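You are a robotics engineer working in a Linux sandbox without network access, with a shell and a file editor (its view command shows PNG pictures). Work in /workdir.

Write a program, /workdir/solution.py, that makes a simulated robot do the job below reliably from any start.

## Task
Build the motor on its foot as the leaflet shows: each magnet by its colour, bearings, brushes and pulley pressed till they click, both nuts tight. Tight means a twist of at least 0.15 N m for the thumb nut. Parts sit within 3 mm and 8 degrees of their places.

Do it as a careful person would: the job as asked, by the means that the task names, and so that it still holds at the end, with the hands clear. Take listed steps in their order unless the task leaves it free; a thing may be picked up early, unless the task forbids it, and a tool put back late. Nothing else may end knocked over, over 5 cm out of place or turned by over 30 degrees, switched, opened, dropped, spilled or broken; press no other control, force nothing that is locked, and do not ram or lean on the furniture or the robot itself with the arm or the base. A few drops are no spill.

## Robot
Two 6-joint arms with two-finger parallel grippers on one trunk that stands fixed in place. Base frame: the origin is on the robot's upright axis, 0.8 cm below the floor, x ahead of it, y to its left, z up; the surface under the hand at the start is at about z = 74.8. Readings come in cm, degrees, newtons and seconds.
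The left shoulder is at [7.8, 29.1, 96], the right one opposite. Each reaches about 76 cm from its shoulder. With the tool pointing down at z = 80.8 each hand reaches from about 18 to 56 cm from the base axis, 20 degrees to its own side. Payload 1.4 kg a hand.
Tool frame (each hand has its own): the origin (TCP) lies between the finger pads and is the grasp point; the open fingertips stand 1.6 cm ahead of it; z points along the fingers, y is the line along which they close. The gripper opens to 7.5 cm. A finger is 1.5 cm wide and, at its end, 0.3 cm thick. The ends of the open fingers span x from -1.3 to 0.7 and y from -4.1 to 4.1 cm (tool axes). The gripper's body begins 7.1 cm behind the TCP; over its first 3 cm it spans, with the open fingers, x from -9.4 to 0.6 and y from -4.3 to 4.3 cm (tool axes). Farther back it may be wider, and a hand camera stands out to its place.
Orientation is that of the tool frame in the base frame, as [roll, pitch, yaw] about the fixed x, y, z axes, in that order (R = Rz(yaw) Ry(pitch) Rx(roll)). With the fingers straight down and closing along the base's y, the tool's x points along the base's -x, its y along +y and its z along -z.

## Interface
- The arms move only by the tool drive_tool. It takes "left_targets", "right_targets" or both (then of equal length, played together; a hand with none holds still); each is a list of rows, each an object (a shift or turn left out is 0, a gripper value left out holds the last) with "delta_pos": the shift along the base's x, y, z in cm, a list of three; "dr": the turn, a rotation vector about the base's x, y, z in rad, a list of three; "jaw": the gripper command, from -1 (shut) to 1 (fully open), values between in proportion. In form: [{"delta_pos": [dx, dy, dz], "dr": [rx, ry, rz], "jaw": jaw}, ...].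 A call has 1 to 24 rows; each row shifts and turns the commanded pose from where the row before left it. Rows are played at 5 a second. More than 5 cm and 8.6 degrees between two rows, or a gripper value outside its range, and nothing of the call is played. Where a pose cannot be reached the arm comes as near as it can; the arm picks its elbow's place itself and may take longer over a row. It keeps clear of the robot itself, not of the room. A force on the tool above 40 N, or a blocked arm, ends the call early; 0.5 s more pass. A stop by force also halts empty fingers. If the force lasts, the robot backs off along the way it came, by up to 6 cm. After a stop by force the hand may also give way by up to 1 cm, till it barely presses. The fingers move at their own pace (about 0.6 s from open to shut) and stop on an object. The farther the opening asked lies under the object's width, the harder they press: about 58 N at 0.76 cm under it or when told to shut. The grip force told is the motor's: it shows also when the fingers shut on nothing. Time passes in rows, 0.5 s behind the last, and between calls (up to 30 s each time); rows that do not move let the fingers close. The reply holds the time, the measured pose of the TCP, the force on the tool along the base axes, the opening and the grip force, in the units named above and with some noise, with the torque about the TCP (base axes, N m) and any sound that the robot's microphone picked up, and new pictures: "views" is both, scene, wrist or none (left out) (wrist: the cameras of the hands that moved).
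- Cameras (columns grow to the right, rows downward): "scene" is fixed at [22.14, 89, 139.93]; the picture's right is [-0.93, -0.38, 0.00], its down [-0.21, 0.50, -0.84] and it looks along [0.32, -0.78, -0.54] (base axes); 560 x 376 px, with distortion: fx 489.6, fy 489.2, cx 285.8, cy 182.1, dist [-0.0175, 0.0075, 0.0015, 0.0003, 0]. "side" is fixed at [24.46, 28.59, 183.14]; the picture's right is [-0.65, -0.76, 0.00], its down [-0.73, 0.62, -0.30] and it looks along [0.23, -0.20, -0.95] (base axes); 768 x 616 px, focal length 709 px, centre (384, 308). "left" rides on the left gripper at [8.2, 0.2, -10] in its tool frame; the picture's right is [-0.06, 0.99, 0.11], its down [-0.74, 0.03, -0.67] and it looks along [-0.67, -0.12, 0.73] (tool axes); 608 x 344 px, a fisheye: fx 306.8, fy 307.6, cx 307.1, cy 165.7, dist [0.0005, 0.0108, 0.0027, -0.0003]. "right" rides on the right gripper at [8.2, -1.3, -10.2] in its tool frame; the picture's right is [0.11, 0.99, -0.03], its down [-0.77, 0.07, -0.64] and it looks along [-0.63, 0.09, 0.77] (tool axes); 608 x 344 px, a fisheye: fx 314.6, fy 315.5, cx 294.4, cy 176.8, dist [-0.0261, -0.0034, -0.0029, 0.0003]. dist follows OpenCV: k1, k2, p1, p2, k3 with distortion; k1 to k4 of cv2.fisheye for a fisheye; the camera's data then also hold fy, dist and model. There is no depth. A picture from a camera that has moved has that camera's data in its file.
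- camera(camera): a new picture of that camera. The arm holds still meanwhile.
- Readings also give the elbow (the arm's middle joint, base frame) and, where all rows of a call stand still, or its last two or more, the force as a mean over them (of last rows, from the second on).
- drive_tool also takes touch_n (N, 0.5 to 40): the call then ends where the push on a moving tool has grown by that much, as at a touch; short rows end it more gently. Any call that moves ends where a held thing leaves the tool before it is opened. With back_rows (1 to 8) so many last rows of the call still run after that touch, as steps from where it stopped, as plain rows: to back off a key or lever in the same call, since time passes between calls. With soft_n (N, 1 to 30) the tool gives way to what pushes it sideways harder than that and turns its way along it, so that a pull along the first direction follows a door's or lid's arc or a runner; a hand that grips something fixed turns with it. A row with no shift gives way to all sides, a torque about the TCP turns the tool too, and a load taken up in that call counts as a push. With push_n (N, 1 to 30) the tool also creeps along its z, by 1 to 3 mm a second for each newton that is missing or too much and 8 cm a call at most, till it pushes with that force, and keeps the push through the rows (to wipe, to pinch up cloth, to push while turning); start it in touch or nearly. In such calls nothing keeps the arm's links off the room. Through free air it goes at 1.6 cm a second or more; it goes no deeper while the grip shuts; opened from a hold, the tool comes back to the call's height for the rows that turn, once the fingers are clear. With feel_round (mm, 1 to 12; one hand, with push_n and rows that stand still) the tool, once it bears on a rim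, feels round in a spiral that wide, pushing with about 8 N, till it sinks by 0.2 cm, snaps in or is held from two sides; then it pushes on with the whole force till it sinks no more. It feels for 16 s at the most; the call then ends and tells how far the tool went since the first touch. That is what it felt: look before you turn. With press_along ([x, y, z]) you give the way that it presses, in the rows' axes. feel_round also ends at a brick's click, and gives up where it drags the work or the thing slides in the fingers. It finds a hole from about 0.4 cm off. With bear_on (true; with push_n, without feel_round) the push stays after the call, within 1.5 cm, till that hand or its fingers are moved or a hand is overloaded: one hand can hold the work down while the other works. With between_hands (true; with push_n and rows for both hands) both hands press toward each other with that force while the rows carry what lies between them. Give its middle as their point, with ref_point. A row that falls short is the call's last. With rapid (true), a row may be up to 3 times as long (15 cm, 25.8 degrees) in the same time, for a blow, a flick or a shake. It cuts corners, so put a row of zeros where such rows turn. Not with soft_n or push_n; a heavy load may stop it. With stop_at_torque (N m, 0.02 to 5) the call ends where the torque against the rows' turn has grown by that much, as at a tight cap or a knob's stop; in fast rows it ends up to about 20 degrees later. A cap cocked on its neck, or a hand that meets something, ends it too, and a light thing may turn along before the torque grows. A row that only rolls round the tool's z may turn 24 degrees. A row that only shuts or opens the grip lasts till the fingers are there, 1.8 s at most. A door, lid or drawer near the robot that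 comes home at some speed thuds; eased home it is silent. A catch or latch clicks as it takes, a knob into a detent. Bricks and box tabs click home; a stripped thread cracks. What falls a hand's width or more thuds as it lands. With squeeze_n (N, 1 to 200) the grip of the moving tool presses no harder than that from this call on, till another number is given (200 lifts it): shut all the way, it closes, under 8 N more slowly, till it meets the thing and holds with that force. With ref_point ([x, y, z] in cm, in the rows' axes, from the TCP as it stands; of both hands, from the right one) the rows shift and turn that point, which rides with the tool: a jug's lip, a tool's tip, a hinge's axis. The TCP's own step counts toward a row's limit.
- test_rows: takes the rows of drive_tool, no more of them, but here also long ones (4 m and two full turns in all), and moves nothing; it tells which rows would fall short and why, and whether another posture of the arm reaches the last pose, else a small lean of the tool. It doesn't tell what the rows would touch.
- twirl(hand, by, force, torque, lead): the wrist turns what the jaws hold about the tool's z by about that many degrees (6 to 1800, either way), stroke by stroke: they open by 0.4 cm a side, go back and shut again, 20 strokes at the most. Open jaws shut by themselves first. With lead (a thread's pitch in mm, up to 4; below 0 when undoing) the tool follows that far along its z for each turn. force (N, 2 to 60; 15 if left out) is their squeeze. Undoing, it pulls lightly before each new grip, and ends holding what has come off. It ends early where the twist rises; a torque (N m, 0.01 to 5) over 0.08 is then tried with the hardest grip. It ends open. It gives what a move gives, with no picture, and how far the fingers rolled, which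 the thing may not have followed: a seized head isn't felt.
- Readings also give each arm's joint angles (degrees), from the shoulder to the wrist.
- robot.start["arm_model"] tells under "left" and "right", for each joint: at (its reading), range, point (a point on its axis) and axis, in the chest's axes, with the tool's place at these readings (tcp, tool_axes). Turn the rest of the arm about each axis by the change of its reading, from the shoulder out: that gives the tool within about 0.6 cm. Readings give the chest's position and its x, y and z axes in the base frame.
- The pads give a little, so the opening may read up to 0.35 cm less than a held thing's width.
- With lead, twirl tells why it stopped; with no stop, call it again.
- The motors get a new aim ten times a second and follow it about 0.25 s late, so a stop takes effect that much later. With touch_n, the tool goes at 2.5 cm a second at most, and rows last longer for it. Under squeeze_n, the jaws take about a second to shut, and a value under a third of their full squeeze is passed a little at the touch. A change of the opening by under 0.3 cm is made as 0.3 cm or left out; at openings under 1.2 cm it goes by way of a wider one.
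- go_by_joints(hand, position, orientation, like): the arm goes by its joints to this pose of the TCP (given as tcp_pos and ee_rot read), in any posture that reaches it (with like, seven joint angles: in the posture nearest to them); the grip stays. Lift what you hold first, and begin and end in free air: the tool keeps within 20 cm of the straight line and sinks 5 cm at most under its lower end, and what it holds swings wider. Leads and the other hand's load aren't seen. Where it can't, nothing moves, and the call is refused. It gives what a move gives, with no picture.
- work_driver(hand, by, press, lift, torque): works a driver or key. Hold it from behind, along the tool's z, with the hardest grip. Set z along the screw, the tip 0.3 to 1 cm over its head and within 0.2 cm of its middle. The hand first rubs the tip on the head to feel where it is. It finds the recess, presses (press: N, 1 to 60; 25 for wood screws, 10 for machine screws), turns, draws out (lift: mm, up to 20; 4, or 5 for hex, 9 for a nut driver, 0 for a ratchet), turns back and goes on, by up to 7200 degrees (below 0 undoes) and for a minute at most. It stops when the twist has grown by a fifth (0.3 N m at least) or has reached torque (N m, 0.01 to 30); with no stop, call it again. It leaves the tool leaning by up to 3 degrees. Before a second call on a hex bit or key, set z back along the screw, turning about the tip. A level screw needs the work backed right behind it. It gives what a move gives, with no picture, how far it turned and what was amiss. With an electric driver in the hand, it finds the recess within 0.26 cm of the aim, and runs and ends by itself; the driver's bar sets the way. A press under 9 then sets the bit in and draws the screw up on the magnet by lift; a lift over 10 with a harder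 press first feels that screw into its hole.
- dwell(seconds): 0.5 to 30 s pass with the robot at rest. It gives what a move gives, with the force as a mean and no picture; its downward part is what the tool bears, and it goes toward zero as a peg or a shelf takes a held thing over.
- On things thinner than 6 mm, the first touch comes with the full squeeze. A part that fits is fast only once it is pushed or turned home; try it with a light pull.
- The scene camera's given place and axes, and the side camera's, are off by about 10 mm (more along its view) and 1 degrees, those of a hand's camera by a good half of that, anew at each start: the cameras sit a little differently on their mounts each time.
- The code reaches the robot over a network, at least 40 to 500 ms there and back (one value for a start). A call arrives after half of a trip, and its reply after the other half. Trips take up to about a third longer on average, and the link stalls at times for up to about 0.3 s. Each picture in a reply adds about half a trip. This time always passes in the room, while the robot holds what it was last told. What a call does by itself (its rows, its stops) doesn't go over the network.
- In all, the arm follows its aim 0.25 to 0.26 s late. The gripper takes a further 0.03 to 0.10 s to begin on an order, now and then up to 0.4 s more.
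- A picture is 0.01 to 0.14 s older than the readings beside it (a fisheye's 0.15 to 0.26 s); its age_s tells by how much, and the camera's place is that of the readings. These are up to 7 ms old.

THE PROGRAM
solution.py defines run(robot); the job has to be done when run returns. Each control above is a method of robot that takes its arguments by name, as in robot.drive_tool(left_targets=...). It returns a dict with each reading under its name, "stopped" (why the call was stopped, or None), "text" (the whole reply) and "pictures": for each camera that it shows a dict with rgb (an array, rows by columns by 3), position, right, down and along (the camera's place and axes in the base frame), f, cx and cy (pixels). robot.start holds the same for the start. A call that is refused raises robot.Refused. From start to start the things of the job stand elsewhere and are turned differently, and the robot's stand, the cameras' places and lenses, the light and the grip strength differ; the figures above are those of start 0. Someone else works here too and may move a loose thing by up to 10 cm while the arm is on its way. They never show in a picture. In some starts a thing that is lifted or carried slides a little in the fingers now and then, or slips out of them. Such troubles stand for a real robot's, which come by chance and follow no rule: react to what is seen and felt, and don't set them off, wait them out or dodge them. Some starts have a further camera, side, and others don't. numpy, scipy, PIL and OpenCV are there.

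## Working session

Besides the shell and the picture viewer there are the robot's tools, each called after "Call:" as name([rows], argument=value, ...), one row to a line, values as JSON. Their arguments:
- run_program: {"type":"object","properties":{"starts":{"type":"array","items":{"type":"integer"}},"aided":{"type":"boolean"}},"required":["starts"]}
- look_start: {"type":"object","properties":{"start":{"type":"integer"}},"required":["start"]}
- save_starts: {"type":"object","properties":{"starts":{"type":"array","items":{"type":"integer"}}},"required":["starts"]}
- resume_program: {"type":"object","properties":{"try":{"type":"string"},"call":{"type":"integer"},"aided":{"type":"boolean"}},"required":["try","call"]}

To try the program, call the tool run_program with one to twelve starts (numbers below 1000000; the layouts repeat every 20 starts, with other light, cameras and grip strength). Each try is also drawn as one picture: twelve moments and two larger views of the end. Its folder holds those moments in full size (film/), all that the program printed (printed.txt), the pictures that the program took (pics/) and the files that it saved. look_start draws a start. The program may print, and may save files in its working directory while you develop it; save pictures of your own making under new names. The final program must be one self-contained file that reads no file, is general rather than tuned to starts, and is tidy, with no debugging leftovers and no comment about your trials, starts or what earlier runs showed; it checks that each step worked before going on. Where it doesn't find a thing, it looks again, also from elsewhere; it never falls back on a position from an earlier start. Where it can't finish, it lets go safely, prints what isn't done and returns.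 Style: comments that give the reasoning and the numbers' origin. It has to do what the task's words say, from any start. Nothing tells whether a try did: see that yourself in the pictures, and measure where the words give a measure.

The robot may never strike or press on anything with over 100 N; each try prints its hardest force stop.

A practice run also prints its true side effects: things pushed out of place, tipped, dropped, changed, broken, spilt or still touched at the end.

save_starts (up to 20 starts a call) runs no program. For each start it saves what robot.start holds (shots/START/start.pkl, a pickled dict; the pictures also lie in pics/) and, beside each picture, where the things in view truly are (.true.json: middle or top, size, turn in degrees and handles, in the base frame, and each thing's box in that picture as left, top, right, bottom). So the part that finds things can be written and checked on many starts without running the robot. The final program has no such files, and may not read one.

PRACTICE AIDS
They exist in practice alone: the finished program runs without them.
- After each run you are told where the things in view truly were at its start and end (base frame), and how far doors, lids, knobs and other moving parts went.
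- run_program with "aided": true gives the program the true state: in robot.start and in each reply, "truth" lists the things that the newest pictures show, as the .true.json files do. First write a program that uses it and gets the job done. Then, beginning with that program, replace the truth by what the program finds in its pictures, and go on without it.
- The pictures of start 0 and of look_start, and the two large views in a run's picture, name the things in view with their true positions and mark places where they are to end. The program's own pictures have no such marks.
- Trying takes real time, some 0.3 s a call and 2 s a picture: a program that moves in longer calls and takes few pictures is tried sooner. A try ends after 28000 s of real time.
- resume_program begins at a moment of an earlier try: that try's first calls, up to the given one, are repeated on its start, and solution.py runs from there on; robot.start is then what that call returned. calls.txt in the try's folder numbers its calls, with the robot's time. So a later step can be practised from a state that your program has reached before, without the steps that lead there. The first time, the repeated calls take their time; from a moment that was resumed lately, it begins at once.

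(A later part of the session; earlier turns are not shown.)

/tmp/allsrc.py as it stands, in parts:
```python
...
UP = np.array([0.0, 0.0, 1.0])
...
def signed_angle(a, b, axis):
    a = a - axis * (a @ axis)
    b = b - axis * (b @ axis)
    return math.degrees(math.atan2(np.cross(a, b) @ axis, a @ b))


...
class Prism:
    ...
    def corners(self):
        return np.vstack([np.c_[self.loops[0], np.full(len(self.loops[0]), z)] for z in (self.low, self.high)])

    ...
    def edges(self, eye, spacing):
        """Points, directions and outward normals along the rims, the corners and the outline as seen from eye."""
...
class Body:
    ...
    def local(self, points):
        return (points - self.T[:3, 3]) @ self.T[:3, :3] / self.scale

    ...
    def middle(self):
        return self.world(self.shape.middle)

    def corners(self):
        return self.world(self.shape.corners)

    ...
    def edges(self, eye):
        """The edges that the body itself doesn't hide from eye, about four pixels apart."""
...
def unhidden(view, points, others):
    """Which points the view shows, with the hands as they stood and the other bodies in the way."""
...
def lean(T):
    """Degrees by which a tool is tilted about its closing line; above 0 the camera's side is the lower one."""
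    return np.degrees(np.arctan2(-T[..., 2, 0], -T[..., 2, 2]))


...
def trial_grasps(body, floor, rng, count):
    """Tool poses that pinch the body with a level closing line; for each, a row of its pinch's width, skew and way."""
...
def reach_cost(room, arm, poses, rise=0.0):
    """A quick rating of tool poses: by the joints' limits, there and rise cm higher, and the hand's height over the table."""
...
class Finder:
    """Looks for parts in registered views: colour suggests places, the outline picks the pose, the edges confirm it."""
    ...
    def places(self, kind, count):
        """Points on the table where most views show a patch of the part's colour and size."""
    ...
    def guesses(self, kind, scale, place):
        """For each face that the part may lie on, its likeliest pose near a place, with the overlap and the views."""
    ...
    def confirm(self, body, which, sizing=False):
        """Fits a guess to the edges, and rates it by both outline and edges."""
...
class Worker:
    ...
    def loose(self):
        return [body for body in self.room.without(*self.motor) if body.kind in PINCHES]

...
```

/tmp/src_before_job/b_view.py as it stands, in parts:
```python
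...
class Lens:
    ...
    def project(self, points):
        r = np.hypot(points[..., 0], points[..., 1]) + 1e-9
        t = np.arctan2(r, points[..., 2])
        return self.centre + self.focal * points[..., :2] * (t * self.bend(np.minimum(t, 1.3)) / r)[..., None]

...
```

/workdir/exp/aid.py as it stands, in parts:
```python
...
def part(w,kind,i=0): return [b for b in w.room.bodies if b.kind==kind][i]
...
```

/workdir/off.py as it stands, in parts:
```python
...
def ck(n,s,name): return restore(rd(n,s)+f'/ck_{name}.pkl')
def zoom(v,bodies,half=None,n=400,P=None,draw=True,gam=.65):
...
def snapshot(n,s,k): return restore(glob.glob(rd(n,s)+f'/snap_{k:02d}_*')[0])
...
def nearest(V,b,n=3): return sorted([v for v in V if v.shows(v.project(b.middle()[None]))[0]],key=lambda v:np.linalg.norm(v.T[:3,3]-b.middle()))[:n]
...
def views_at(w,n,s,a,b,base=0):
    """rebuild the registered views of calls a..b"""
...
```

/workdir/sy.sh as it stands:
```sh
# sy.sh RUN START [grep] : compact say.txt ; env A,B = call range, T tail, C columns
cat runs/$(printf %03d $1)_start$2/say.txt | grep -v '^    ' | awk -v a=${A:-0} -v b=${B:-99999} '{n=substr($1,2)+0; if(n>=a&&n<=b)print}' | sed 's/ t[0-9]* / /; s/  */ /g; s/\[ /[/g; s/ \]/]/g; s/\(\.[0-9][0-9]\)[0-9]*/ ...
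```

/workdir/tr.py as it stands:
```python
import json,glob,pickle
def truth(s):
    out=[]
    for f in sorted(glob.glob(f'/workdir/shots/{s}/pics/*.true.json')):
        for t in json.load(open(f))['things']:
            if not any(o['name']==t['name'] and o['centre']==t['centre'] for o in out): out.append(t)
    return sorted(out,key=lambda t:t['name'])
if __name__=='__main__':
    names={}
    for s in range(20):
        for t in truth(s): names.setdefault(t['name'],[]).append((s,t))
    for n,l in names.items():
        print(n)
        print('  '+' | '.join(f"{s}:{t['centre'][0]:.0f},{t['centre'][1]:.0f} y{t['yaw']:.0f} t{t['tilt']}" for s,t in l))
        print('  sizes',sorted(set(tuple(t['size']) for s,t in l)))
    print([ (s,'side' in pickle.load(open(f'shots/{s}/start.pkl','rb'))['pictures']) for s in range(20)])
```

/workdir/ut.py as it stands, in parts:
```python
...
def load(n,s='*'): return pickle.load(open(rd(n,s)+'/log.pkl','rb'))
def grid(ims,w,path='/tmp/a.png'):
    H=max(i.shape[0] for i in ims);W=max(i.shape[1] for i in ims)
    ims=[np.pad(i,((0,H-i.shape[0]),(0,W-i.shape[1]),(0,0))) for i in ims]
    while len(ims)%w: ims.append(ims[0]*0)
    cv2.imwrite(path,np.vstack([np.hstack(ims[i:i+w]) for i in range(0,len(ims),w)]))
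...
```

```bash
cd /workdir && export OMP_NUM_THREADS=1 && cat > t_.py <<'E'
from off import *
V,B,H=snapshot(31,27,19)
nut=[h for h,_ in H if h][0]
ims=[]
for v in V:
    ims.append(zoom(v,[nut],half=3.5,n=400))
    p,d=nut.edges(v.T[:3,3]);print(v.arm.side,unhidden(v,p,[b for b in B if b is not nut]).sum(),len(p),np.linalg.norm(v.T[:3,3]-nut.middle()),v.project(nut.middle()[None]))
a=np.hstack(ims);b=cv2.resize(V[1].rgb[:,:,::-1],(800,453))
cv2.imwrite('/tmp/a.png',np.vstack([a,b]))
E
python3 t_.py | head -40; cat src/b_view.py | head -150
```

```text
left 45 74 15.079572603049744 [[311.55 143.89]]
right 11 45 29.582494567850606 [[132.8  159.72]]


# ---------------------------------------------------------------- pictures

def sample(image, uv, method=cv2.INTER_LINEAR):
    """Bilinear samples of an image at any array of pixel positions."""
    flat = np.ascontiguousarray(uv, np.float32).reshape(-1, 2)
    count = len(flat)
    flat = np.pad(flat, ((0, -count % 512 if count else 512), (0, 0))).reshape(-1, 512, 2)
    out = cv2.remap(image, flat, None, method, borderMode=cv2.BORDER_REPLICATE)
    return out.reshape(-1, *image.shape[2:])[:count].reshape(uv.shape[:-1] + image.shape[2:])


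def blur(image, sigma):
    return cv2.GaussianBlur(image, (0, 0), sigma)


def disc(radius):
    return cv2.getStructuringElement(cv2.MORPH_ELLIPSE, (2 * radius + 1, 2 * radius + 1))


def stated_pose(picture):
    u, _, vt = np.linalg.svd(np.array([picture["right"], picture["down"], picture["along"]]).T)
    return pose(u @ vt, picture["position"])


class Lens:
    """The fisheye of a hand camera (OpenCV's model), in the camera's own axes."""

    def __init__(self, picture):
        self.focal = np.array([picture["f"], picture.get("fy", picture["f"])])
        self.centre = np.array([picture["cx"], picture["cy"]])
        self.k = np.array(picture["dist"], float)
        self.shape = picture["rgb"].shape[:2]
        radius = np.linalg.norm(np.stack(np.meshgrid(*map(np.arange, self.shape[::-1])), -1) - self.centre, axis=-1)
        rings = radius.astype(int).ravel()
        light = np.bincount(rings, picture["rgb"].max(-1).ravel() > 22) / np.maximum(np.bincount(rings), 1)
        self.lit = (radius < np.flatnonzero(light > 0.5).max() - 6).astype(np.uint8)
        self.lit = np.pad(self.lit[3:-3, 3:-3], 3)

    def bend(self, t):
        t2 = t * t
        return 1 + t2 * (self.k[0] + t2 * (self.k[1] + t2 * (self.k[2] + t2 * self.k[3])))

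    def project(self, points):
        r = np.hypot(points[..., 0], points[..., 1]) + 1e-9
        t = np.arctan2(r, points[..., 2])
        return self.centre + self.focal * points[..., :2] * (t * self.bend(np.minimum(t, 1.3)) / r)[..., None]

    def rays(self, uv):
        xy = (uv - self.centre) / self.focal
        r = t = np.hypot(xy[..., 0], xy[..., 1]) + 1e-9
        for _ in range(6):
            t = r / self.bend(np.minimum(t, 1.3))
        return np.concatenate([xy * (np.sin(t) / r)[..., None], np.cos(t)[..., None]], -1)
```

View /tmp/a.png

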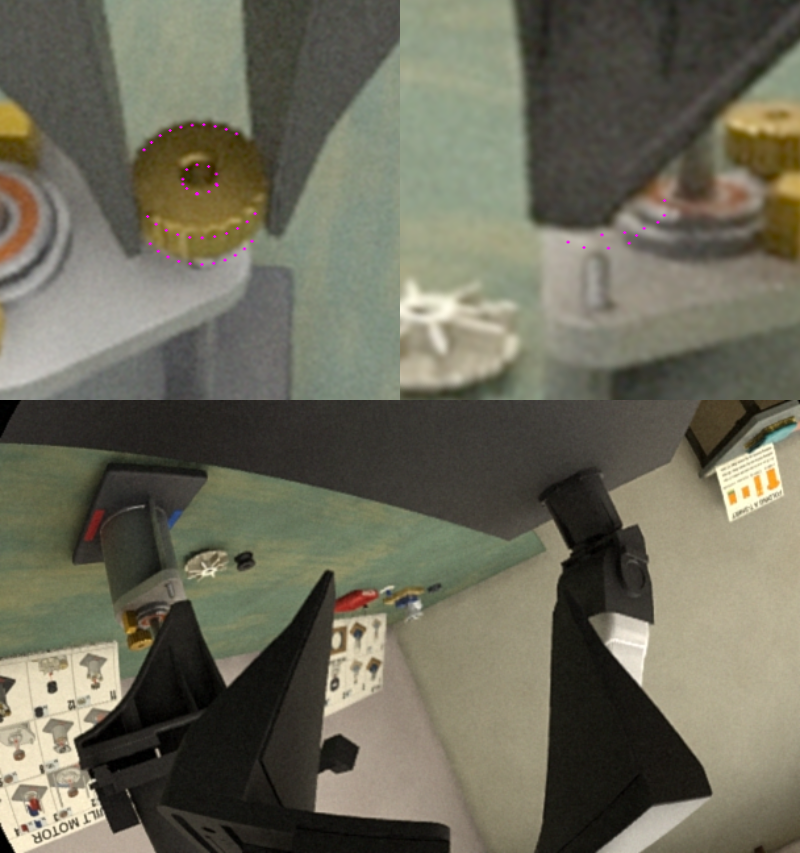

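```bash
cd /workdir && cat src/h_grasp.py; sed -n '/^SHAPES/,/^$/p;/^def resting/,/^$/p;/^def either_end/,/^$/p' src/d_shapes.py; grep -n "^def \|^class \|^[A-Z]" src/d_shapes.py | cut -c1-150
```

```text
# ---------------------------------------------------------------- choosing grasps

def compass(*degrees):
    return np.array([about(UP, turn)[:, 0] for turn in degrees])


ANY, ACROSS = compass(*range(0, 360, 3)), compass(*range(75, 106, 5), *range(255, 286, 5))
# Two opposite places on a part that the pads can press, in the part's axes: x and y of the point midway between them,
# the directions in which the fingers may close, the width, and between which heights the fingertips may end.
# A pinch with a skew only serves to bring a part nearer: the pads close up to that many degrees off, and turn it straight.
Pinch = namedtuple("Pinch", "middle ways width low high skew", defaults=[0])
MAGNET_PINCHES = [Pinch((0, 1.35), compass(0, 180), 4.32, 2.6, 3.9), Pinch((0, 2.26), np.array([UP, -UP]), 4.4, 2.2, 2.2)]
PINCHES = {
    "foot": [Pinch((0, 0), ACROSS, 3.54, 1.63, 1.63), *(Pinch((x, 0), ANY, 0.48, 5.0, 6.0, 1) for x in (STUD, -STUD))],
    "bearing": [Pinch((0, 0), ANY, 2.38, 0.35, 0.35)],
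    "red magnet": MAGNET_PINCHES,
    "blue magnet": MAGNET_PINCHES,
    "armature": [Pinch((0, 0), ANY, 0.78, 7.0, 8.5)],
    "spacer": [Pinch((0, 0), ANY, 1.58, 0.2, 0.2)],
    "can": [Pinch((0, 0), ANY, 5.78, 3.8, 4.5)],
    "shield": [Pinch((0, 0), ACROSS, 5.8, 0.2, 0.2), Pinch((0, 0), ANY, 2.86, 0.93, 0.93, 1)],
    "brush": [Pinch((0, 0), compass(0, 180), 1.18, 2.0, 2.3), Pinch((0, 0), compass(90, 270), 0.8, 2.0, 2.3),
              Pinch((0, 0), np.array([UP, -UP]), 2.95, 1.47, 1.47, 12), Pinch((0, 0), compass(0, 180), 1.18, 1.6, 2.3, 40)],
    "nut": [Pinch((0, 0), ANY, 2.16, 0.4, 0.4)],
    "fan": [Pinch((0, 0), compass(*range(0, 360, 45)), 5.0, 0.6, 0.6)],
    "pulley": [Pinch((0, 0), ANY, 2.4, 0.1, 0.1)],
}
WEIGHTS = {"can": 2.0, "armature": 2.4, "shield": 0.8, "red magnet": 0.6, "blue magnet": 0.6}     # N, from volume and material
TWO_ENDED = ("bearing", "spacer", "can", "pulley", "red magnet", "blue magnet")
Grasp = namedtuple("Grasp", "arm body hold width opening way")
TIP_GAP = 0.12                         # fingertips stay this far above what a part lies on


def upright(body):
    return abs(body.T[2, 2]) > 0.7


def spun(T, count=36):
    return np.array([T @ pose(about(UP, 360 * k / count)) for k in range(count)])


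def either_end(body):
    return body.kind in TWO_ENDED and not body.tried


def reversed_pose(body, T):
    """The pose in which a part whose ends are alike fills the same place, end for end."""
    return T @ pose(about([0, 1, 0], 180), [0, 0, 2 * body.shape.middle[2] * body.scale])


def is_round(body):
    return body.kind in ("bearing", "armature", "spacer", "can", "nut", "pulley")


def grounded(body, floor):
    return shifted(body.T, (floor - body.corners()[:, 2].min()) * UP)


def resting(body, floor):
    """The pose into which a body that was let go a little askew settles on a level floor."""
    up = body.T[2, :3]
    flat = np.sign(up) * (np.abs(up) == np.abs(up).max())
    if not upright(body) and is_round(body):
        flat = up
    turn = Rotation.align_vectors([UP], [body.T[:3, :3] @ flat])[0].as_matrix()
    return grounded(body.at(pose(turn, body.middle()) @ shifted(body.T, -body.middle())), floor)


def lean(T):
    """Degrees by which a tool is tilted about its closing line; above 0 the camera's side is the lower one."""
    return np.degrees(np.arctan2(-T[..., 2, 0], -T[..., 2, 2]))


def downward(tips, headings, leans=0.0):
    """Tool poses with the fingertips at given points; at heading 0 the camera is on the robot's side of the fingers."""
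    angles = np.c_[headings, -np.broadcast_to(leans, len(headings))]
    T = np.tile(np.eye(4), (len(headings), 1, 1))
    T[:, :3, :3] = Rotation.from_euler("ZY", angles, degrees=True).as_matrix() * [-1, 1, -1]
    T[:, :3, 3] = tips - T[:, :3, :3] @ TIP
    return T


def trial_grasps(body, floor, rng, count):
    """Tool poses that pinch the body with a level closing line; for each, a row of its pinch's width, skew and way."""
    poses, rows, axis = [np.zeros((0, 4, 4))], [np.zeros((0, 5))], body.T[:3, 2]
    for pinch in PINCHES[body.kind]:
        ways = pinch.ways[np.abs(pinch.ways @ body.T[2, :3]) < 0.2]
        if not len(ways):
            continue
        ways = ways[rng.integers(len(ways), size=count)]
        y = Rotation.from_rotvec(np.outer(rng.uniform(-1, 1, count) * pinch.skew, UP), degrees=True).apply(ways @ body.T[:3, :3].T)
        level = unit(np.cross(UP, y))
        tilt = np.radians(rng.uniform(-50, 65, (count, 1)))
        z = np.cos(tilt) * np.cross(level, y) - np.sin(tilt) * level
        R = np.stack([np.cross(y, z), y, z], -1)
        heights = rng.uniform(pinch.low, pinch.high, count)
        other_end = rng.random(count) < (axis[2] < 0 if upright(body) else 0.5 * (body.kind in TWO_ENDED))
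        heights = np.where(other_end, body.shape.box[1, 2] - heights, heights)
        deepest = body.world(np.c_[np.tile(pinch.middle, (count, 1)), heights])
        if not upright(body):
            deepest[:, 2] = np.maximum(deepest[:, 2] - 1.0, floor + TIP_GAP) + (pinch.skew > 0) * rng.uniform(0, 0.3, count)
        # A tilted finger reaches deepest with a corner.
        corner = np.clip(tilt / math.radians(30), -1, 1)
        origin = deepest - (R @ (TIP + corner * [0.6, 0, 0])[..., None])[..., 0]
        origin[:, 2:] += 0.6 * (1 - np.abs(corner)) * np.abs(np.sin(tilt))
        if not (upright(body) or pinch.skew or body.kind.endswith("magnet")):
            # Once the part is stood up, neither corner may reach below that height.
            ends = body.local(origin[:, None] + (TIP + np.outer([-0.6, 0.6], [1, 0, 0])) @ R.transpose(0, 2, 1))[..., 2]
            origin += np.outer(heights - np.where(other_end, ends.max(1), ends.min(1)), axis * body.scale)
        T = np.tile(np.eye(4), (count, 1, 1))
        T[:, :3, :3], T[:, :3, 3] = R, origin
        poses.append(T)
        rows.append(np.c_[np.tile([pinch.width * body.scale, pinch.skew], (count, 1)), ways])
    return np.vstack(poses), np.vstack(rows)


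def reach_cost(room, arm, poses, rise=0.0):
    """A quick rating of tool poses: by the joints' limits, there and rise cm higher, and the hand's height over the table."""
    hand = hand_balls(arm)
    hand = hand[(hand[:, 0] < -8) | (hand[:, 0] > 7) | (hand[:, 2] > 1.2)]
    heights = poses[:, 2, :3] @ hand[:, :3].T + poses[:, 2, 3:] - hand[:, 3] - needed_room(hand)
    costs, left = np.full(len(poses), np.inf), np.flatnonzero(heights.min(1) > room.table.z)
    margins = arm.kin.solve([poses[left], shifted(poses[left], (rise + 4) * UP)])[1].min(0)
    costs[left] = np.where(margins > 5, 8 / np.maximum(margins, 5), np.inf)
    return costs


def needed_room(hand):
    """The camera steers the fingertips; farther back the hand's doubtful tilt, some 2 degrees, needs room."""
    return 0.045 * np.linalg.norm((hand[:, :3] - TIP)[:, ::2], axis=1)


def arm_room(arm, count):
    need = needed_room(hand_balls(arm))
    return np.r_[need, np.full(count - len(need), 1.5)]


def swollen(arm, balls):
    return balls + np.outer(arm_room(arm, balls.shape[-2]), [0, 0, 0, 1])


def crowding(room, arm, poses, openings, body, at):
    """How cramped the hand is at tool poses and just above them, with the body at another pose: infinite if it touches."""
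    costs, openings, left = np.zeros(len(poses)), np.broadcast_to(openings, len(poses)), np.arange(len(poses))
    for rise in (0, 1.2, 3):
        balls = arm_balls(arm, arm.kin.solve(shifted(poses[left], rise * UP))[0], openings[left], loaded=False)
        need = arm_room(arm, balls.shape[1])
        spare = room.gaps(balls, (body,)) - need
        if at is not None:
            spare = np.minimum(spare, body.at(at).distance(balls[..., :3]) - balls[..., 3] - need)
        costs[left] += np.where(spare.min(1) < 0, np.inf, np.sqrt(np.exp(-np.abs(spare) / (0.15 + need)).sum(1)) / 4)
        left = left[np.isfinite(costs[left])]
        if not len(left):
            break
    return costs


def rating(room, arm, poses, opening, body, rise=0.0):
    """The cost of tool poses by reach and by crowding, where the hand may touch one body."""
    costs = reach_cost(room, arm, poses, rise)
    left = np.flatnonzero(np.isfinite(costs))
    if len(left):
        costs[left] += crowding(room, arm, poses[left], opening, body, None)
    return costs


def any_lean(arm, tools):
    return (lean(tools) / 70) ** 2


def needed_lean(arm, tools):
    """Leaning far, a hand sees little of what is under it; but a part that was taken lying can't be held otherwise."""
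    return np.minimum((lean(tools) / 24) ** 2, 2.3 + (lean(tools) / 50) ** 2)


def little_lean(arm, tools):
    return ((lean(tools) - 5) / 12) ** 2


class Transfer:
    """The easiest way to bring a body into one of the goal poses, with changes of grasp at stops on the table.

    Grasps and resting poses form a graph. Its edges are first rated by reach alone; only those on the best way so far
    are tested against the room, till a way is left that has passed.
    """
    HOP = 2.0                          # the cost of taking a part once more, against that of a cramped pose

    def __init__(self, room, arms, body, goals, stops, liking, rise, rng):
        self.room, self.body, self.grasps = room, body, []
        self.poses = np.array([body.T, *stops, *goals])
        self.final = np.arange(len(self.poses)) > len(stops)
        costs = []
        for arm in arms:
            holds, rows = self.holds(arm, goals[0], rng)
            widths, rough, ways = rows[:, 0], rows[:, 1] > 0, rows[:, 2:]
            skew = np.linalg.norm(np.cross(holds[:, 1, :3], ways), axis=1)
            spare = np.minimum(rng.choice([0.6, 1.0, 1.8, 1.8], len(holds)), OPEN - widths)
            self.grasps += [Grasp(arm, body, *row) for row in zip(holds, widths, widths + spare + 3 * skew, ways)]
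            tools = self.poses[:, None] @ np.linalg.inv(holds)
            costs.append([reach_cost(room, arm, T, rise * final) + (liking if final else any_lean)(arm, T) + 0.4 / spare
                          + np.where(rough, np.inf if final and rise else 0.5 + 3 * skew, 0) for T, final in zip(tools, self.final)])
        self.costs = np.hstack(costs) + 0.8
        self.tested = ~np.isfinite(self.costs)
        for _ in range(150):
            way = self.best_way()
            untested = [(p, g) for p, g in way if not self.tested[p, g]]
            if not untested:
                break
            self.test(*untested[0])
        if not way or untested:
            raise Failure(f"no grasp is found for the {body.kind}")
        self.grasp, self.direct, self.goal = self.grasps[way[0][1]], len(way) == 2, self.poses[way[-1][0]]
        # Where the first grasp may end, and what it costs from there on.
        ends = np.isfinite(self.onward) & (self.final == self.direct) & (np.arange(len(self.poses)) > 0)
        self.ends, self.end_costs = self.poses[ends], self.onward[ends]

    def holds(self, arm, goal, rng):
        body, floor = self.body, self.body.corners()[:, 2].min()
        poses, rows = trial_grasps(body, floor, rng, 3000)
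        chosen = rng.permutation(np.flatnonzero(np.isfinite(reach_cost(self.room, arm, poses))))[:200 + 100 * len(PINCHES[body.kind])]
        if not upright(body):
            chosen = np.r_[chosen, rng.permutation(len(poses))[:400]]
        late_poses, late_rows = trial_grasps(body.at(goal), floor, rng, 150)
        return np.vstack([np.linalg.inv(poses[chosen]) @ body.T, np.linalg.inv(late_poses) @ goal]), np.r_[rows[chosen], late_rows]

    def best_way(self):
        """Pairs of pose and grasp, from where the body lies to a goal."""
        self.onward = np.where(self.final, 0.0, np.inf)
        for _ in range(4):
            self.carrying = (self.costs[1:] + self.onward[1:, None]).min(0)
            self.onward = np.where(self.final, 0.0, (self.costs + self.carrying).min(1) + self.HOP)
        way, p = [], 0
        while np.isfinite(self.onward[0]) and not self.final[p]:
            g = (self.costs[p] + self.carrying).argmin()
            way.append((p, g))
            p = (self.costs[1:, g] + self.onward[1:]).argmin() + 1
            way.append((p, g))
        return way

    def test(self, p, g):
        """Tests one grasp at a pose, and with it the arm's other grasps there."""
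        arm = self.grasps[g].arm
        which = [i for i in np.flatnonzero(~self.tested[p]) if self.grasps[i].arm is arm]
        tools = self.poses[p] @ np.linalg.inv([self.grasps[i].hold for i in which])
        openings = np.array([self.grasps[i].opening for i in which])
        self.costs[p, which] += crowding(self.room, arm, tools, openings, self.body, self.poses[p]) - (0.8 if p == 0 else 1.6)
        self.tested[p, which] = True
SHAPES = {
    "foot": Shape(
        Prism("dark", 0, 0.3, oblong(9.0, 5.0)), Prism("dark", 0.3, 1.18, oblong(12.34, 8.34)),
        Prism("red", 1.18, 1.2, oblong(4.08, 0.82, 0, -3.54)), Prism("blue", 1.18, 1.2, oblong(4.08, 0.82, 0, 3.54)),
        Prism("light", 1.18, 1.53, circle(2.9)), Prism("light", 1.53, 2.17, circle(1.77), circle(1.29)),
        Prism("light", 1.53, 2.17, sector(1.7, 2.59, 0, 26)), Prism("light", 1.53, 2.17, sector(1.7, 2.59, 180, 26)),
        Prism("steel", 1.18, 9.55, circle(0.23, STUD)), Prism("steel", 1.18, 9.55, circle(0.23, -STUD))),
    "bearing": Shape(Prism("steel", 0, 0.8, circle(1.19), circle(0.44)), Prism("orange", -0.01, 0.81, circle(1.0), circle(0.64))),
    "red magnet": Shape(Prism("red", 0, 4.4, sector(1.97, 2.55, 90, 58))),
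    "blue magnet": Shape(Prism("blue", 0, 4.4, sector(1.97, 2.55, 90, 58))),
    "armature": Shape(
        Prism("steel", 0, 10.88, circle(0.39)), Prism("copper", 1.1, 4.7, circle(1.4)), Prism("steel", 1.5, 4.1, circle(1.66)),
        Prism("copper", 4.7, 5.08, circle(2.33))),
    "spacer": Shape(Prism("brass", 0, 0.8, circle(0.79), circle(0.43))),
    "can": Shape(Prism("steel", 0, 6.2, circle(2.89), circle(2.65))),
    "shield": Shape(
        Prism("light", 0, 0.85, hull(circle(2.9), circle(0.9, STUD), circle(0.9, -STUD)), circle(0.48), circle(0.29, STUD),
              circle(0.29, -STUD), oblong(0.84, 0.65, 0, WINDOW), oblong(0.84, 0.65, 0, -WINDOW)),
        Prism("light", 0.85, 1.28, circle(1.43), circle(1.23))),
    "brush": Shape(Prism("dark", 0, 1.72, oblong(0.8, 0.56)), Prism("yellow", 1.72, 2.95, oblong(1.18, 0.8))),
    "nut": Shape(Prism("brass", 0, 0.4, circle(0.6), circle(0.28)), Prism("brass", 0.4, 1.3, circle(1.08), circle(0.28))),
    "fan": Shape(
        Prism("cream", 0, 2.0, circle(0.92), circle(0.42)), Prism("cream", 0.8, 1.0, circle(2.5), circle(0.6)),
        *[Prism("cream", 1.0, 1.8, oblong(1.7, 0.19, 1.64, 0, 45 * k)) for k in range(8)]),
    "pulley": Shape(
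        Prism("dark", 0, 0.2, circle(1.2), circle(0.6)), Prism("dark", 0, 1.4, circle(0.85), circle(0.43)),
        Prism("dark", 1.2, 1.4, circle(1.2), circle(0.6))),
    "block": Shape(
        Prism("wood", 0, 0.6, oblong(14.0, 5.0)),
        Prism("wood", 0, 2.4, oblong(15.0, 6.0), circle(1.75, POCKET), *(oblong(0.9, 0.7, x) for x in SLOTS))),
}

5:def circle(radius, x=0.0, y=0.0, start=0.0, end=360.0):
11:def oblong(length, width, x=0.0, y=0.0, turn=0.0):
16:def sector(inner, outer, middle, half):
21:def hull(*outlines):
26:class Prism:
97:class Shape:
109:STUD, WINDOW, POCKET, SLOTS = 3.9, 1.95, -4.2, (0.8, 5.0)
110:SHAPES = {
143:class Body:
196:class Convex:
211:def brick(xs, ys, zs, slide=0.0):
215:FINGER_END = [[0.7, 0, 1.6], [-0.3, 0, 1.6], [0.7, 0.2, 1.6], [-0.3, 0.2, 1.6], [0.7, 0, -1.6], [0.7, 0.75, -1.6], [-3.8, 0, -1.6], [-3.8, 0.75, -
216:FINGER_ROOT = FINGER_END[4:] + [[0.7, 2.35, -5.5], [0.7, 2.35, -7], [0.7, 0.3, -7], [-9.4, 0.3, -7], [-9.4, 2.35, -7], [-9.4, 2.35, -5.5], [-9.4, 
217:FINGERS = [Convex(np.array(piece) * [1, side, 1], side / 2) for piece in (FINGER_END, FINGER_ROOT) for side in (1, -1)]
218:HAND = FINGERS + [
222:FINGER_OUTLINES = {side: np.array([[-3.8, 0.12, -2.22], [-0.57, -0.01, 1.57], [0.62, 0.02, 1.61], [0.65, 0.27, 1.63],
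225:SHUT = -0.22                           # the pads give when they meet, though the opening reads 0
228:def hand_mask(arm, width):
```

```bash
cd /workdir && export OMP_NUM_THREADS=1 && T=22 C=230 sh sy.sh 31 34 'found|LOOK|review|===== 1[01]|scoop'; echo; T=16 C=200 sh sy.sh 31 37 'found|LOOK|review|===== 1[01]|FAIL|rake|room'
```

```text
#1331 LOOK AGAIN ['brush'] None
#1374 review: lost fan .17 828 [60.2 15.24 75.33] < fan [59.7 16.7] y91 t0 [74.5 76.6]>
#1374 found
#1374 found fan[60.1 16.3]1/.56
#1374 LOOK AGAIN ['brush'] [60.2 15.24 74.27]
#1384 found
#1384 found
#1384 FAILURE no brush is found ['fit_brush', 'bring'] <foot [33.9 14.4] y15 t0 [74.5 84.7]> <ture [33.9 14.4] y-122 t0 [76.4 88.1]> <acer [33.9 14.4] y-111 t0 [81.9 82.7]> < can [33.9 14.4] y-42 t0 [76.2 82.8]> <ield [33.9 14.4] 
#1397 LOOK AGAIN ['brush'] [51.27 -15.35 75.55]
#1404 found
#1404 found
#1404 LOOK AGAIN ['brush'] None
#1448 found
#1448 found
#1448 FAILURE no brush is found ['fit_brush', 'bring'] <foot [33.9 14.4] y15 t0 [74.5 84.7]> <ture [33.9 14.4] y-122 t0 [76.4 88.1]> <acer [33.9 14.4] y-111 t0 [81.9 82.7]> < can [33.9 14.4] y-42 t0 [76.2 82.8]> <ield [33.9 14.4] 
#1461 LOOK AGAIN ['brush'] [51.27 -15.35 75.55]
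#1470 found
#1470 found
#1470 LOOK AGAIN ['brush'] None
#1516 found
#1516 found
#1516 FAILURE no brush is found ['fit_brush', 'bring'] <foot [33.9 14.4] y15 t0 [74.5 84.7]> <ture [33.9 14.4] y-122 t0 [76.4 88.1]> <acer [33.9 14.4] y-111 t0 [81.9 82.7]> < can [33.9 14.4] y-42 t0 [76.2 82.8]> <ield [33.9 14.4] 

#43 found block[58.9 -14.4]1/.73
#43 found blue [55.6 23.6]0/.71 shiel[67.5 45.2]1/.70 beari[42.4 -4.6]1/.70 pulle[44.8 26.9]1/.69 nut[52.2 -19.4]1/.66 beari[37.3 13.9]1/.66 red m[65.2 22.]0/.66 can[31.7 19.7]1/.64 space[36. -23.2]1/
#602 FAILURE the can isn't where it was ['fit_can', 'bring', 'fetch', 'pinch'] <foot [36.1 1.9] y179 t0 [73.2 82.7]> <ture [36.1 1.9] y112 t0 [75.0 85.9]> <acer [36.1 2.0] y-123 t0 [80.1 80.9]> < can 
#614 LOOK AGAIN ['can'] [33.83 20.62 73.05]
#624 found
#624 found can[38.4 23.7]1/.64
#861 ===== 10 the first brush
#927 ===== 11 the second brush
#927 FAILURE no hand can get at the brush ['fit_brush', 'bring', 'fetch', 'get_at', 'make_room'] <foot [36.1 1.9] y179 t0 [73.2 82.7]> <ture [36.1 1.9] y112 t0 [75.0 85.9]> <acer [36.0 1.9] y-123 t0 [
#938 FAILURE no hand can get at the brush ['fit_brush', 'bring', 'fetch', 'get_at', 'make_room'] <foot [36.1 1.9] y179 t0 [73.2 82.7]> <ture [36.1 1.9] y112 t0 [75.0 85.9]> <acer [36.0 1.9] y-123 t0 [
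#947 FAILURE no hand can get at the brush ['fit_brush', 'bring', 'fetch', 'get_at', 'make_room'] <foot [36.1 1.9] y179 t0 [73.2 82.7]> <ture [36.1 1.9] y112 t0 [75.0 85.9]> <acer [36.0 1.9] y-123 t0 [
#957 FAILURE no hand can get at the brush ['fit_brush', 'bring', 'fetch', 'get_at', 'make_room'] <foot [36.1 1.9] y179 t0 [73.2 82.7]> <ture [36.1 1.9] y112 t0 [75.0 85.9]> <acer [36.0 1.9] y-123 t0 [
```

```bash
cd /workdir && export OMP_NUM_THREADS=1 && B=1331 T=42 C=330 sh sy.sh 31 34 'found .|LOOK|review|===== 1[01]|scoop|FAIL|comb|anew|brush' | sed 's/<foot.*//' | cut -c1-330; cat > t_.py <<'E'
from off import *
w=ck(31,34,'10')
V=views_at(w,31,34,1397,1404)+views_at(w,31,34,1461,1470)
b=part(w,'block')
ims=[]
for v in V:
    im=zoom(v,[b],half=8,n=300);cv2.putText(im,'%d %s'%(v.call,v.arm.side),(5,15),0,.5,(0,255,255));ims.append(im)
while len(ims)%4: ims.append(ims[0]*0)
cv2.imwrite('/tmp/a.png',np.vstack([np.hstack(ims[i:i+4]) for i in range(0,len(ims),4)]))
E
python3 t_.py | head
```

```text
#43 found block[51.3 -15.3]1/.56
#43 found blue [58.7 24.2]0/.73 nut[43.2 30.3]1/.70 pulle[40.8 -21.2]1/.68 red m[49.7 19.8]0/.67 shiel[33.2 11.9]1/.65 beari[37.7 -2.8]1/.64 nut[39.5 -7.5]1/.64 space[63.7 -8.5]1/.63 can[63. 40.]1/.57 armat[29.3 -2.6]1/.56 brush[60.9 -12.2]0/.55 beari[51.2 -25.4]1/.52 fan[60.2 15.2]1/.58
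#43 LOOK AGAIN ['brush'] [51.27 -15.35 75.55]
#53 LOOK AGAIN ['brush'] None
#110 FAILURE the shield slipped out ['place_foot', 'put_aside', 'set_down', 'go', 'follow', 'play'] 
#123 LOOK AGAIN ['shield', 'brush'] [39.84 18.82 74.27]
#135 found shiel[37.8 16.4]1/.65
#135 LOOK AGAIN ['brush'] [51.27 -15.35 75.54]
#147 LOOK AGAIN ['brush'] None
#1219 ===== 10 the first brush
#1219 fetch brush hops 2 cost 10.7 .5s
#1221 pick brush right lean 37 open 3.1 [-. -.03 -. -.] sup .52
#1241 fetch brush hops 1 cost 7.3 .8s
#1245 pick brush right lean -23 open 3.1 [.01 -.01 .05 -.01] sup .64
#1311 ===== 11 the second brush
#1311 FAILURE no brush is found ['fit_brush', 'bring'] 
#1321 LOOK AGAIN ['brush'] [51.27 -15.35 75.55]
#1331 LOOK AGAIN ['brush'] None
```

View /tmp/a.png

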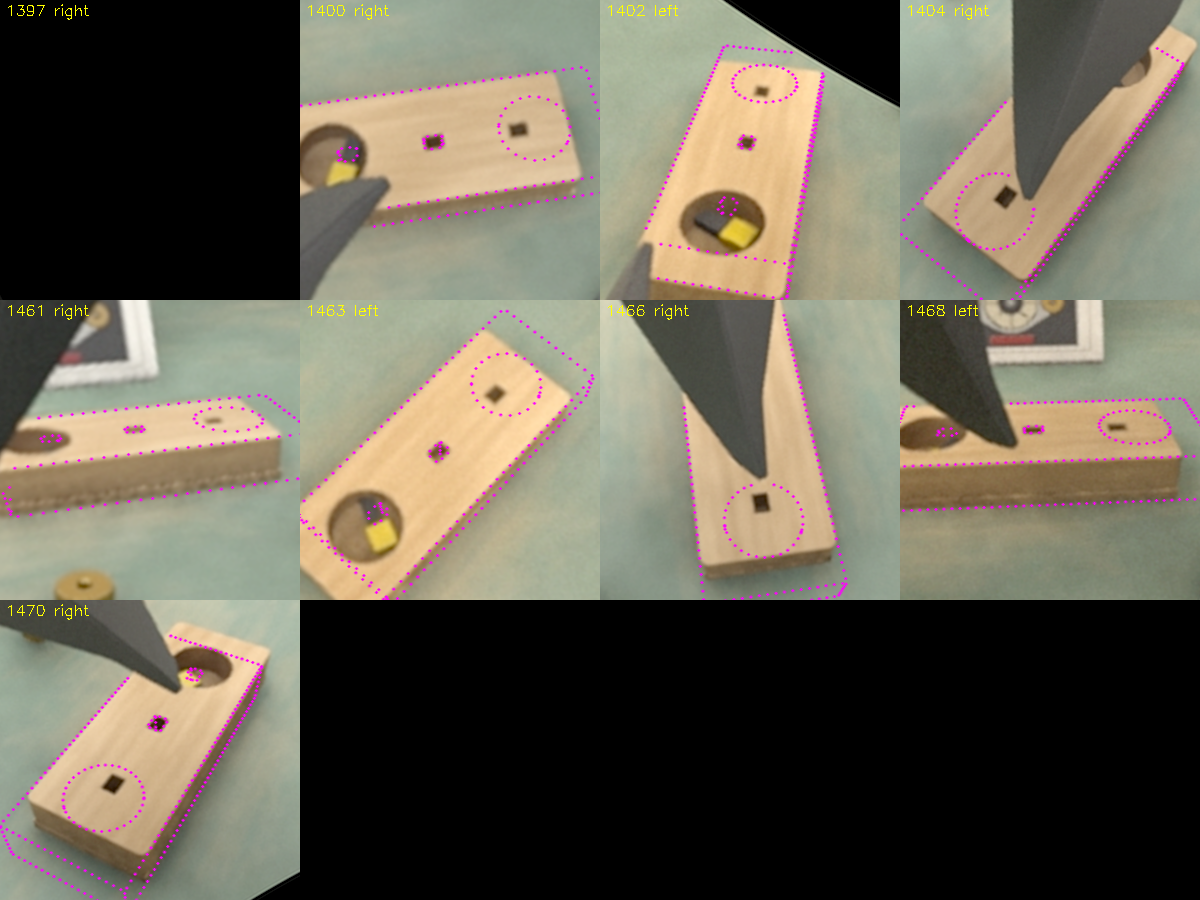

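```bash
cd /workdir && export OMP_NUM_THREADS=1 && cat > t_.py <<'E'
from off import *
w=ck(31,34,'00')
V=views_at(w,31,34,1,43)
f=w.motor[0]
F=Finder(w.room,V,[f])
ims=[]
for p in F.places('block',2):
    print(p)
    for sh,b,which in F.guesses('block',w.scale,p):
        T0=b.T.copy()
        ims+=[zoom(V[which[0]],[b],half=10,n=300)]
        m=F.confirm(b,which)
        print('%.2f'%sh,which,T0[:2,3],'%.0f'%signed_angle(np.eye(3)[0],T0[:3,0],UP),'->',b.T[:2,3],'%.0f'%signed_angle(np.eye(3)[0],b.T[:3,0],UP),m,b.info)
        ims+=[zoom(V[k],[b],half=10,n=300) for k in which]
    break
while len(ims)%4: ims.append(ims[0]*0)
cv2.imwrite('/tmp/a.png',np.vstack([np.hstack(ims[i:i+4]) for i in range(0,len(ims),4)]))
E
python3 t_.py | head
```

```text
[ 51.19 -18.81  74.27]
0.63 [np.int64(14), np.int64(7), np.int64(5)] [ 51.86 -15.45] 90 -> [ 51.27 -15.35] 84 0.5571672084640703 (np.float64(0.6815892291697326), np.float64(0.45545804555303315))
0.65 [np.int64(7), np.int64(5), np.int64(13)] [ 51.86 -15.45] -90 -> [ 51.18 -15.93] -96 0.48538720372212685 (np.float64(0.6415988233449954), np.float64(0.3672088055100751))
```

View /tmp/a.png

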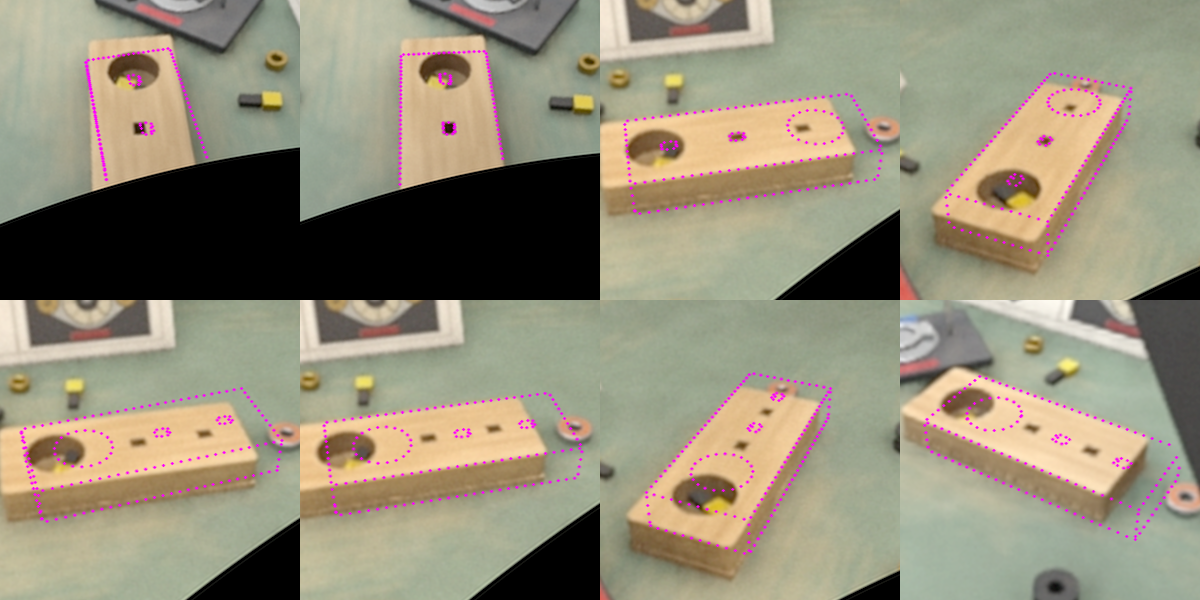

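```bash
cd /workdir && export OMP_NUM_THREADS=1 && cat > t_.py <<'E'
from off import *
w=ck(31,37,'10')
V=views_at(ck(31,37,'00'),31,37,1,43)
b=[b for b in w.loose() if b.kind=='brush'][0];bl=part(w,'block')
print(b.T,bl.local(b.middle()))
cv2.imwrite('/tmp/a.png',np.hstack([zoom(v,[b,bl],half=12,n=400) for v in nearest(V,b,3)]))
for arm in w.arms:
    poses, rows = trial_grasps(b, b.corners()[:, 2].min(), w.rng, 3000)
    ok=np.isfinite(reach_cost(w.room, arm, poses));print(arm.side,ok.sum(),lean(poses[ok]).round()[:20],rows[ok][:5])
E
python3 t_.py | head -30; cat src/g_room.py
```

```text
[[ 0.95  0.   -0.32 68.92]
 [-0.32  0.   -0.95 -8.86]
 [ 0.    1.    0.   73.45]
 [ 0.    0.    0.    1.  ]] [-2.25 10.29  0.4 ]
left 0 [] []
right 3 [45. 47. 45.] [[ 1.17 40.   -1.    0.    0.  ]
 [ 1.17 40.   -1.    0.    0.  ]
 [ 1.17 40.   -1.    0.    0.  ]]


# ---------------------------------------------------------------- keeping clear

def finger_balls():
    """Balls (x, y, z, radius) that fill one finger, its pad at y = 0."""
    balls = []
    for z, radius in ((1.42, .18), (1.0, .2), (0.5, .24), (-0.1, .3), (-0.8, .37), (-1.6, .5), (-2.6, .7), (-4.2, 1.0), (-5.7, 1.25), (-7.0, 1.2)):
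        back = np.interp(z, (-3.7, -3.4, -2.2, 1.6), (-9.4, -7.4, -3.8, -0.57))
        count = int((0.66 - back - 2 * radius) / (1.7 * radius)) + 2
        balls += [[x, radius, z, radius] for x in np.linspace(back + radius, 0.66 - radius, count)]
    return np.array(balls)


def string_of_balls(a, b, radius):
    return np.c_[np.linspace(a, b, int(np.linalg.norm(np.subtract(b, a)) / (1.5 * radius)) + 2)] @ np.eye(3, 4) + [0, 0, 0, radius]


FINGER_BALLS = finger_balls()
PALM_BALLS = np.vstack([string_of_balls([x, -3.3, -8.0], [x, 3.3, -8.0], 1.25) for x in np.linspace(-8.3, -0.5, 5)]
                       + [string_of_balls([-4.4, 0, -11], [-4.4, 0, -17], 3.7)])
LEVERS = np.array([0.8, 0.8, 0.6, 0.35, 0.3, 0.2])                    # cm that a degree of each joint moves the hand
SHELF = np.array([[-30.0, -43.0, 60.0], [18.0, 43.0, 90.0]])         # the robot's own stand, in front of its trunk


def placed(T, balls):
    centres = balls[..., :3] @ np.swapaxes(T[..., :3, :3], -1, -2) + T[..., None, :3, 3]
    return np.concatenate([centres, np.broadcast_to(balls[..., 3:], centres.shape[:-1] + (1,))], -1)


def hand_balls(arm):
    camera = apply(arm.mount, [0, 0, -1.3])
    return np.vstack([FINGER_BALLS, FINGER_BALLS * [1, -1, 1, 1], PALM_BALLS, string_of_balls([0, 0, -12.5], camera, 1.0), [*camera, 1.8]])


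def body_balls(body):
    """Points on a body's hull, about a centimetre apart, as balls without size."""
    corners = body.shape.corners
    corners = corners[np.unique((corners / 0.9).round(), axis=0, return_index=True)[1]]
    return body.world(corners) @ np.eye(3, 4)


def arm_balls(arm, q, width, loaded=True):
    kin, links, hand = arm.kin, arm.kin.links(q), hand_balls(arm)
    if loaded and arm.held:
        hand = np.vstack([hand, body_balls(arm.held.at(arm.hold))])
    slide = np.zeros_like(hand)
    slide[:2 * len(FINGER_BALLS), 1] = np.repeat([0.5, -0.5], len(FINGER_BALLS))
    hand = hand + np.multiply.outer(width, slide)
    return np.concatenate([placed(links[5] @ kin.tool0, hand),
                           placed(links[3], string_of_balls(kin.points[3], kin.points[4] + [2.5, 0, 0], 3.8)),
                           placed(links[2], string_of_balls(kin.points[2] + [2, 0, 4], kin.points[3], 4.2))], -2)


class Room:
    """All that the arms have to keep clear of."""
    ARM_GAP = 3.0                      # nearer than this, the robot refuses to bring its arms together

    def __init__(self, table):
        self.table, self.bodies = table, []
        self.accounted = np.zeros(MAP_SIZE[::-1], bool)
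        self.open = np.full(MAP_SIZE[::-1], 50, np.float32)     # cm to the nearest unknown thing, for each map cell

    def map_unknown(self):
        """Where no picture shows bare table and no known body hides it, something unknown may stand."""
        unseen = self.table.weight == 0
        cells = self.table.points(np.stack(np.meshgrid(*map(np.arange, MAP_SIZE)), -1))
        for body in self.bodies:
            self.accounted |= body.distance(cells + 0.5 * UP) < 1.5
        unseen &= ~self.accounted & ((cells[..., 0] > 40) | (np.abs(cells[..., 1]) > 58))
        unseen = cv2.morphologyEx(unseen.astype(np.uint8), cv2.MORPH_OPEN, disc(2 * GRID))
        self.open = (cv2.distanceTransform(1 - unseen, cv2.DIST_L2, 5) - cv2.distanceTransform(unseen, cv2.DIST_L2, 5)) / GRID + 0.5

    def without(self, *bodies):
        return [body for body in self.bodies if body not in bodies]

    def gaps(self, balls, skip=()):
        """How far each ball is from the table, the robot's stand, the unknown things and the bodies."""
        points, radii = balls[..., :3].reshape(-1, 3), balls[..., 3].ravel()
        height = points[:, 2] - self.table.z
        # Unknown things count as 25 cm high. Ahead of the robot stands the leaflet, which leans back by some 40 degrees.
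        base = points[:, :2] - np.outer(0.5 * height * np.clip((60 - np.abs(points[:, 1])) / 5, 0, 1), [1, 0])
        unknown = np.maximum(sample(self.open, (base - MAP_LOW) * GRID) + 0.15 * height, height - 25)
        shelf = np.linalg.norm(points - np.clip(points, *SHELF), axis=1)
        gaps = np.minimum(np.minimum(height, shelf), unknown) - radii
        for body in self.without(*skip):
            offset = points - body.middle()
            near = np.flatnonzero(np.einsum("ij,ij->i", offset, offset) < (body.shape.radius * body.scale + radii + 2.5) ** 2)
            if len(near):
                gaps[near] = np.minimum(gaps[near], body.distance(points[near], 6) - radii[near])
        return gaps.reshape(balls.shape[:-1])

    def arm_gaps(self, arm, balls):
        other = arm_balls(arm.other, arm.other.angles(), arm.other.width)
        other = other[(other[:, 3] > 1.5) | (np.arange(len(other)) % 4 == 0)]
        return (cdist(balls[..., :3].reshape(-1, 3), other[:, :3]) - other[:, 3]).min(1).reshape(balls.shape[:-1]) - balls[..., 3] - self.ARM_GAP

    def route(self, arm, goal, width):
        """Corners of a short way through free air to the joint angles goal, or None."""
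        start, skip = arm.angles(), (arm.held,)
        width = max(width, arm.width)

        def gaps(balls):
            return np.minimum(self.gaps(balls, skip), self.arm_gaps(arm, balls) + 1.5)

        ends = arm_balls(arm, np.array([start, goal]), width)
        end_gaps = gaps(ends).min(1, keepdims=True)

        def clear(a, b):
            travel = np.linalg.norm(np.diff(arm_balls(arm, np.linspace(a, b, 4), width), axis=0), axis=-1).sum(0).max()
            path = np.linspace(a, b, int(travel / 1.5) + 2)
            for part in (path[2::5], path):
                balls = arm_balls(arm, part, width)
                # 2 cm of room cover the arm's lag; near its ends a way only has to be gaining room.
                need = (end_gaps - 0.3 + 0.05 * np.linalg.norm(balls[:, None] - ends, axis=-1)).min(1)
                if len(part) and (gaps(balls) < np.minimum(need, 2.0)).any():
                    return False
            return True

        if clear(start, goal):
            return [goal]
        rng = np.random.default_rng(0)

        def stations(q):
            T = arm.kin.forward(q)
            lifted, margins = arm.kin.solve([shifted(T, way * far) for way in (UP, -T[:3, 2]) for far in (3, 6, 10, 15)])
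            found = [*lifted[margins > 3], *(q - [0, back, 0, 0, 0, 0] for back in (4, 9, 15, 24))]
            found += [q + (HOME - q) * rng.uniform(0, 1, 6) * [rng.uniform(), 1, 1, 1, 1, 1] for _ in range(14)]
            return [q] + [s for s in found if clear(q, s)]

        def length(*corners):
            return np.linalg.norm(np.diff(corners, axis=0) * LEVERS, axis=1).sum()

        for a, b in sorted(itertools.product(stations(start), stations(goal)), key=lambda pair: length(start, *pair, goal))[1:]:
            if clear(a, b):
                return [q for q in (a, b) if q is not start and q is not goal] + [goal]
        return None
```

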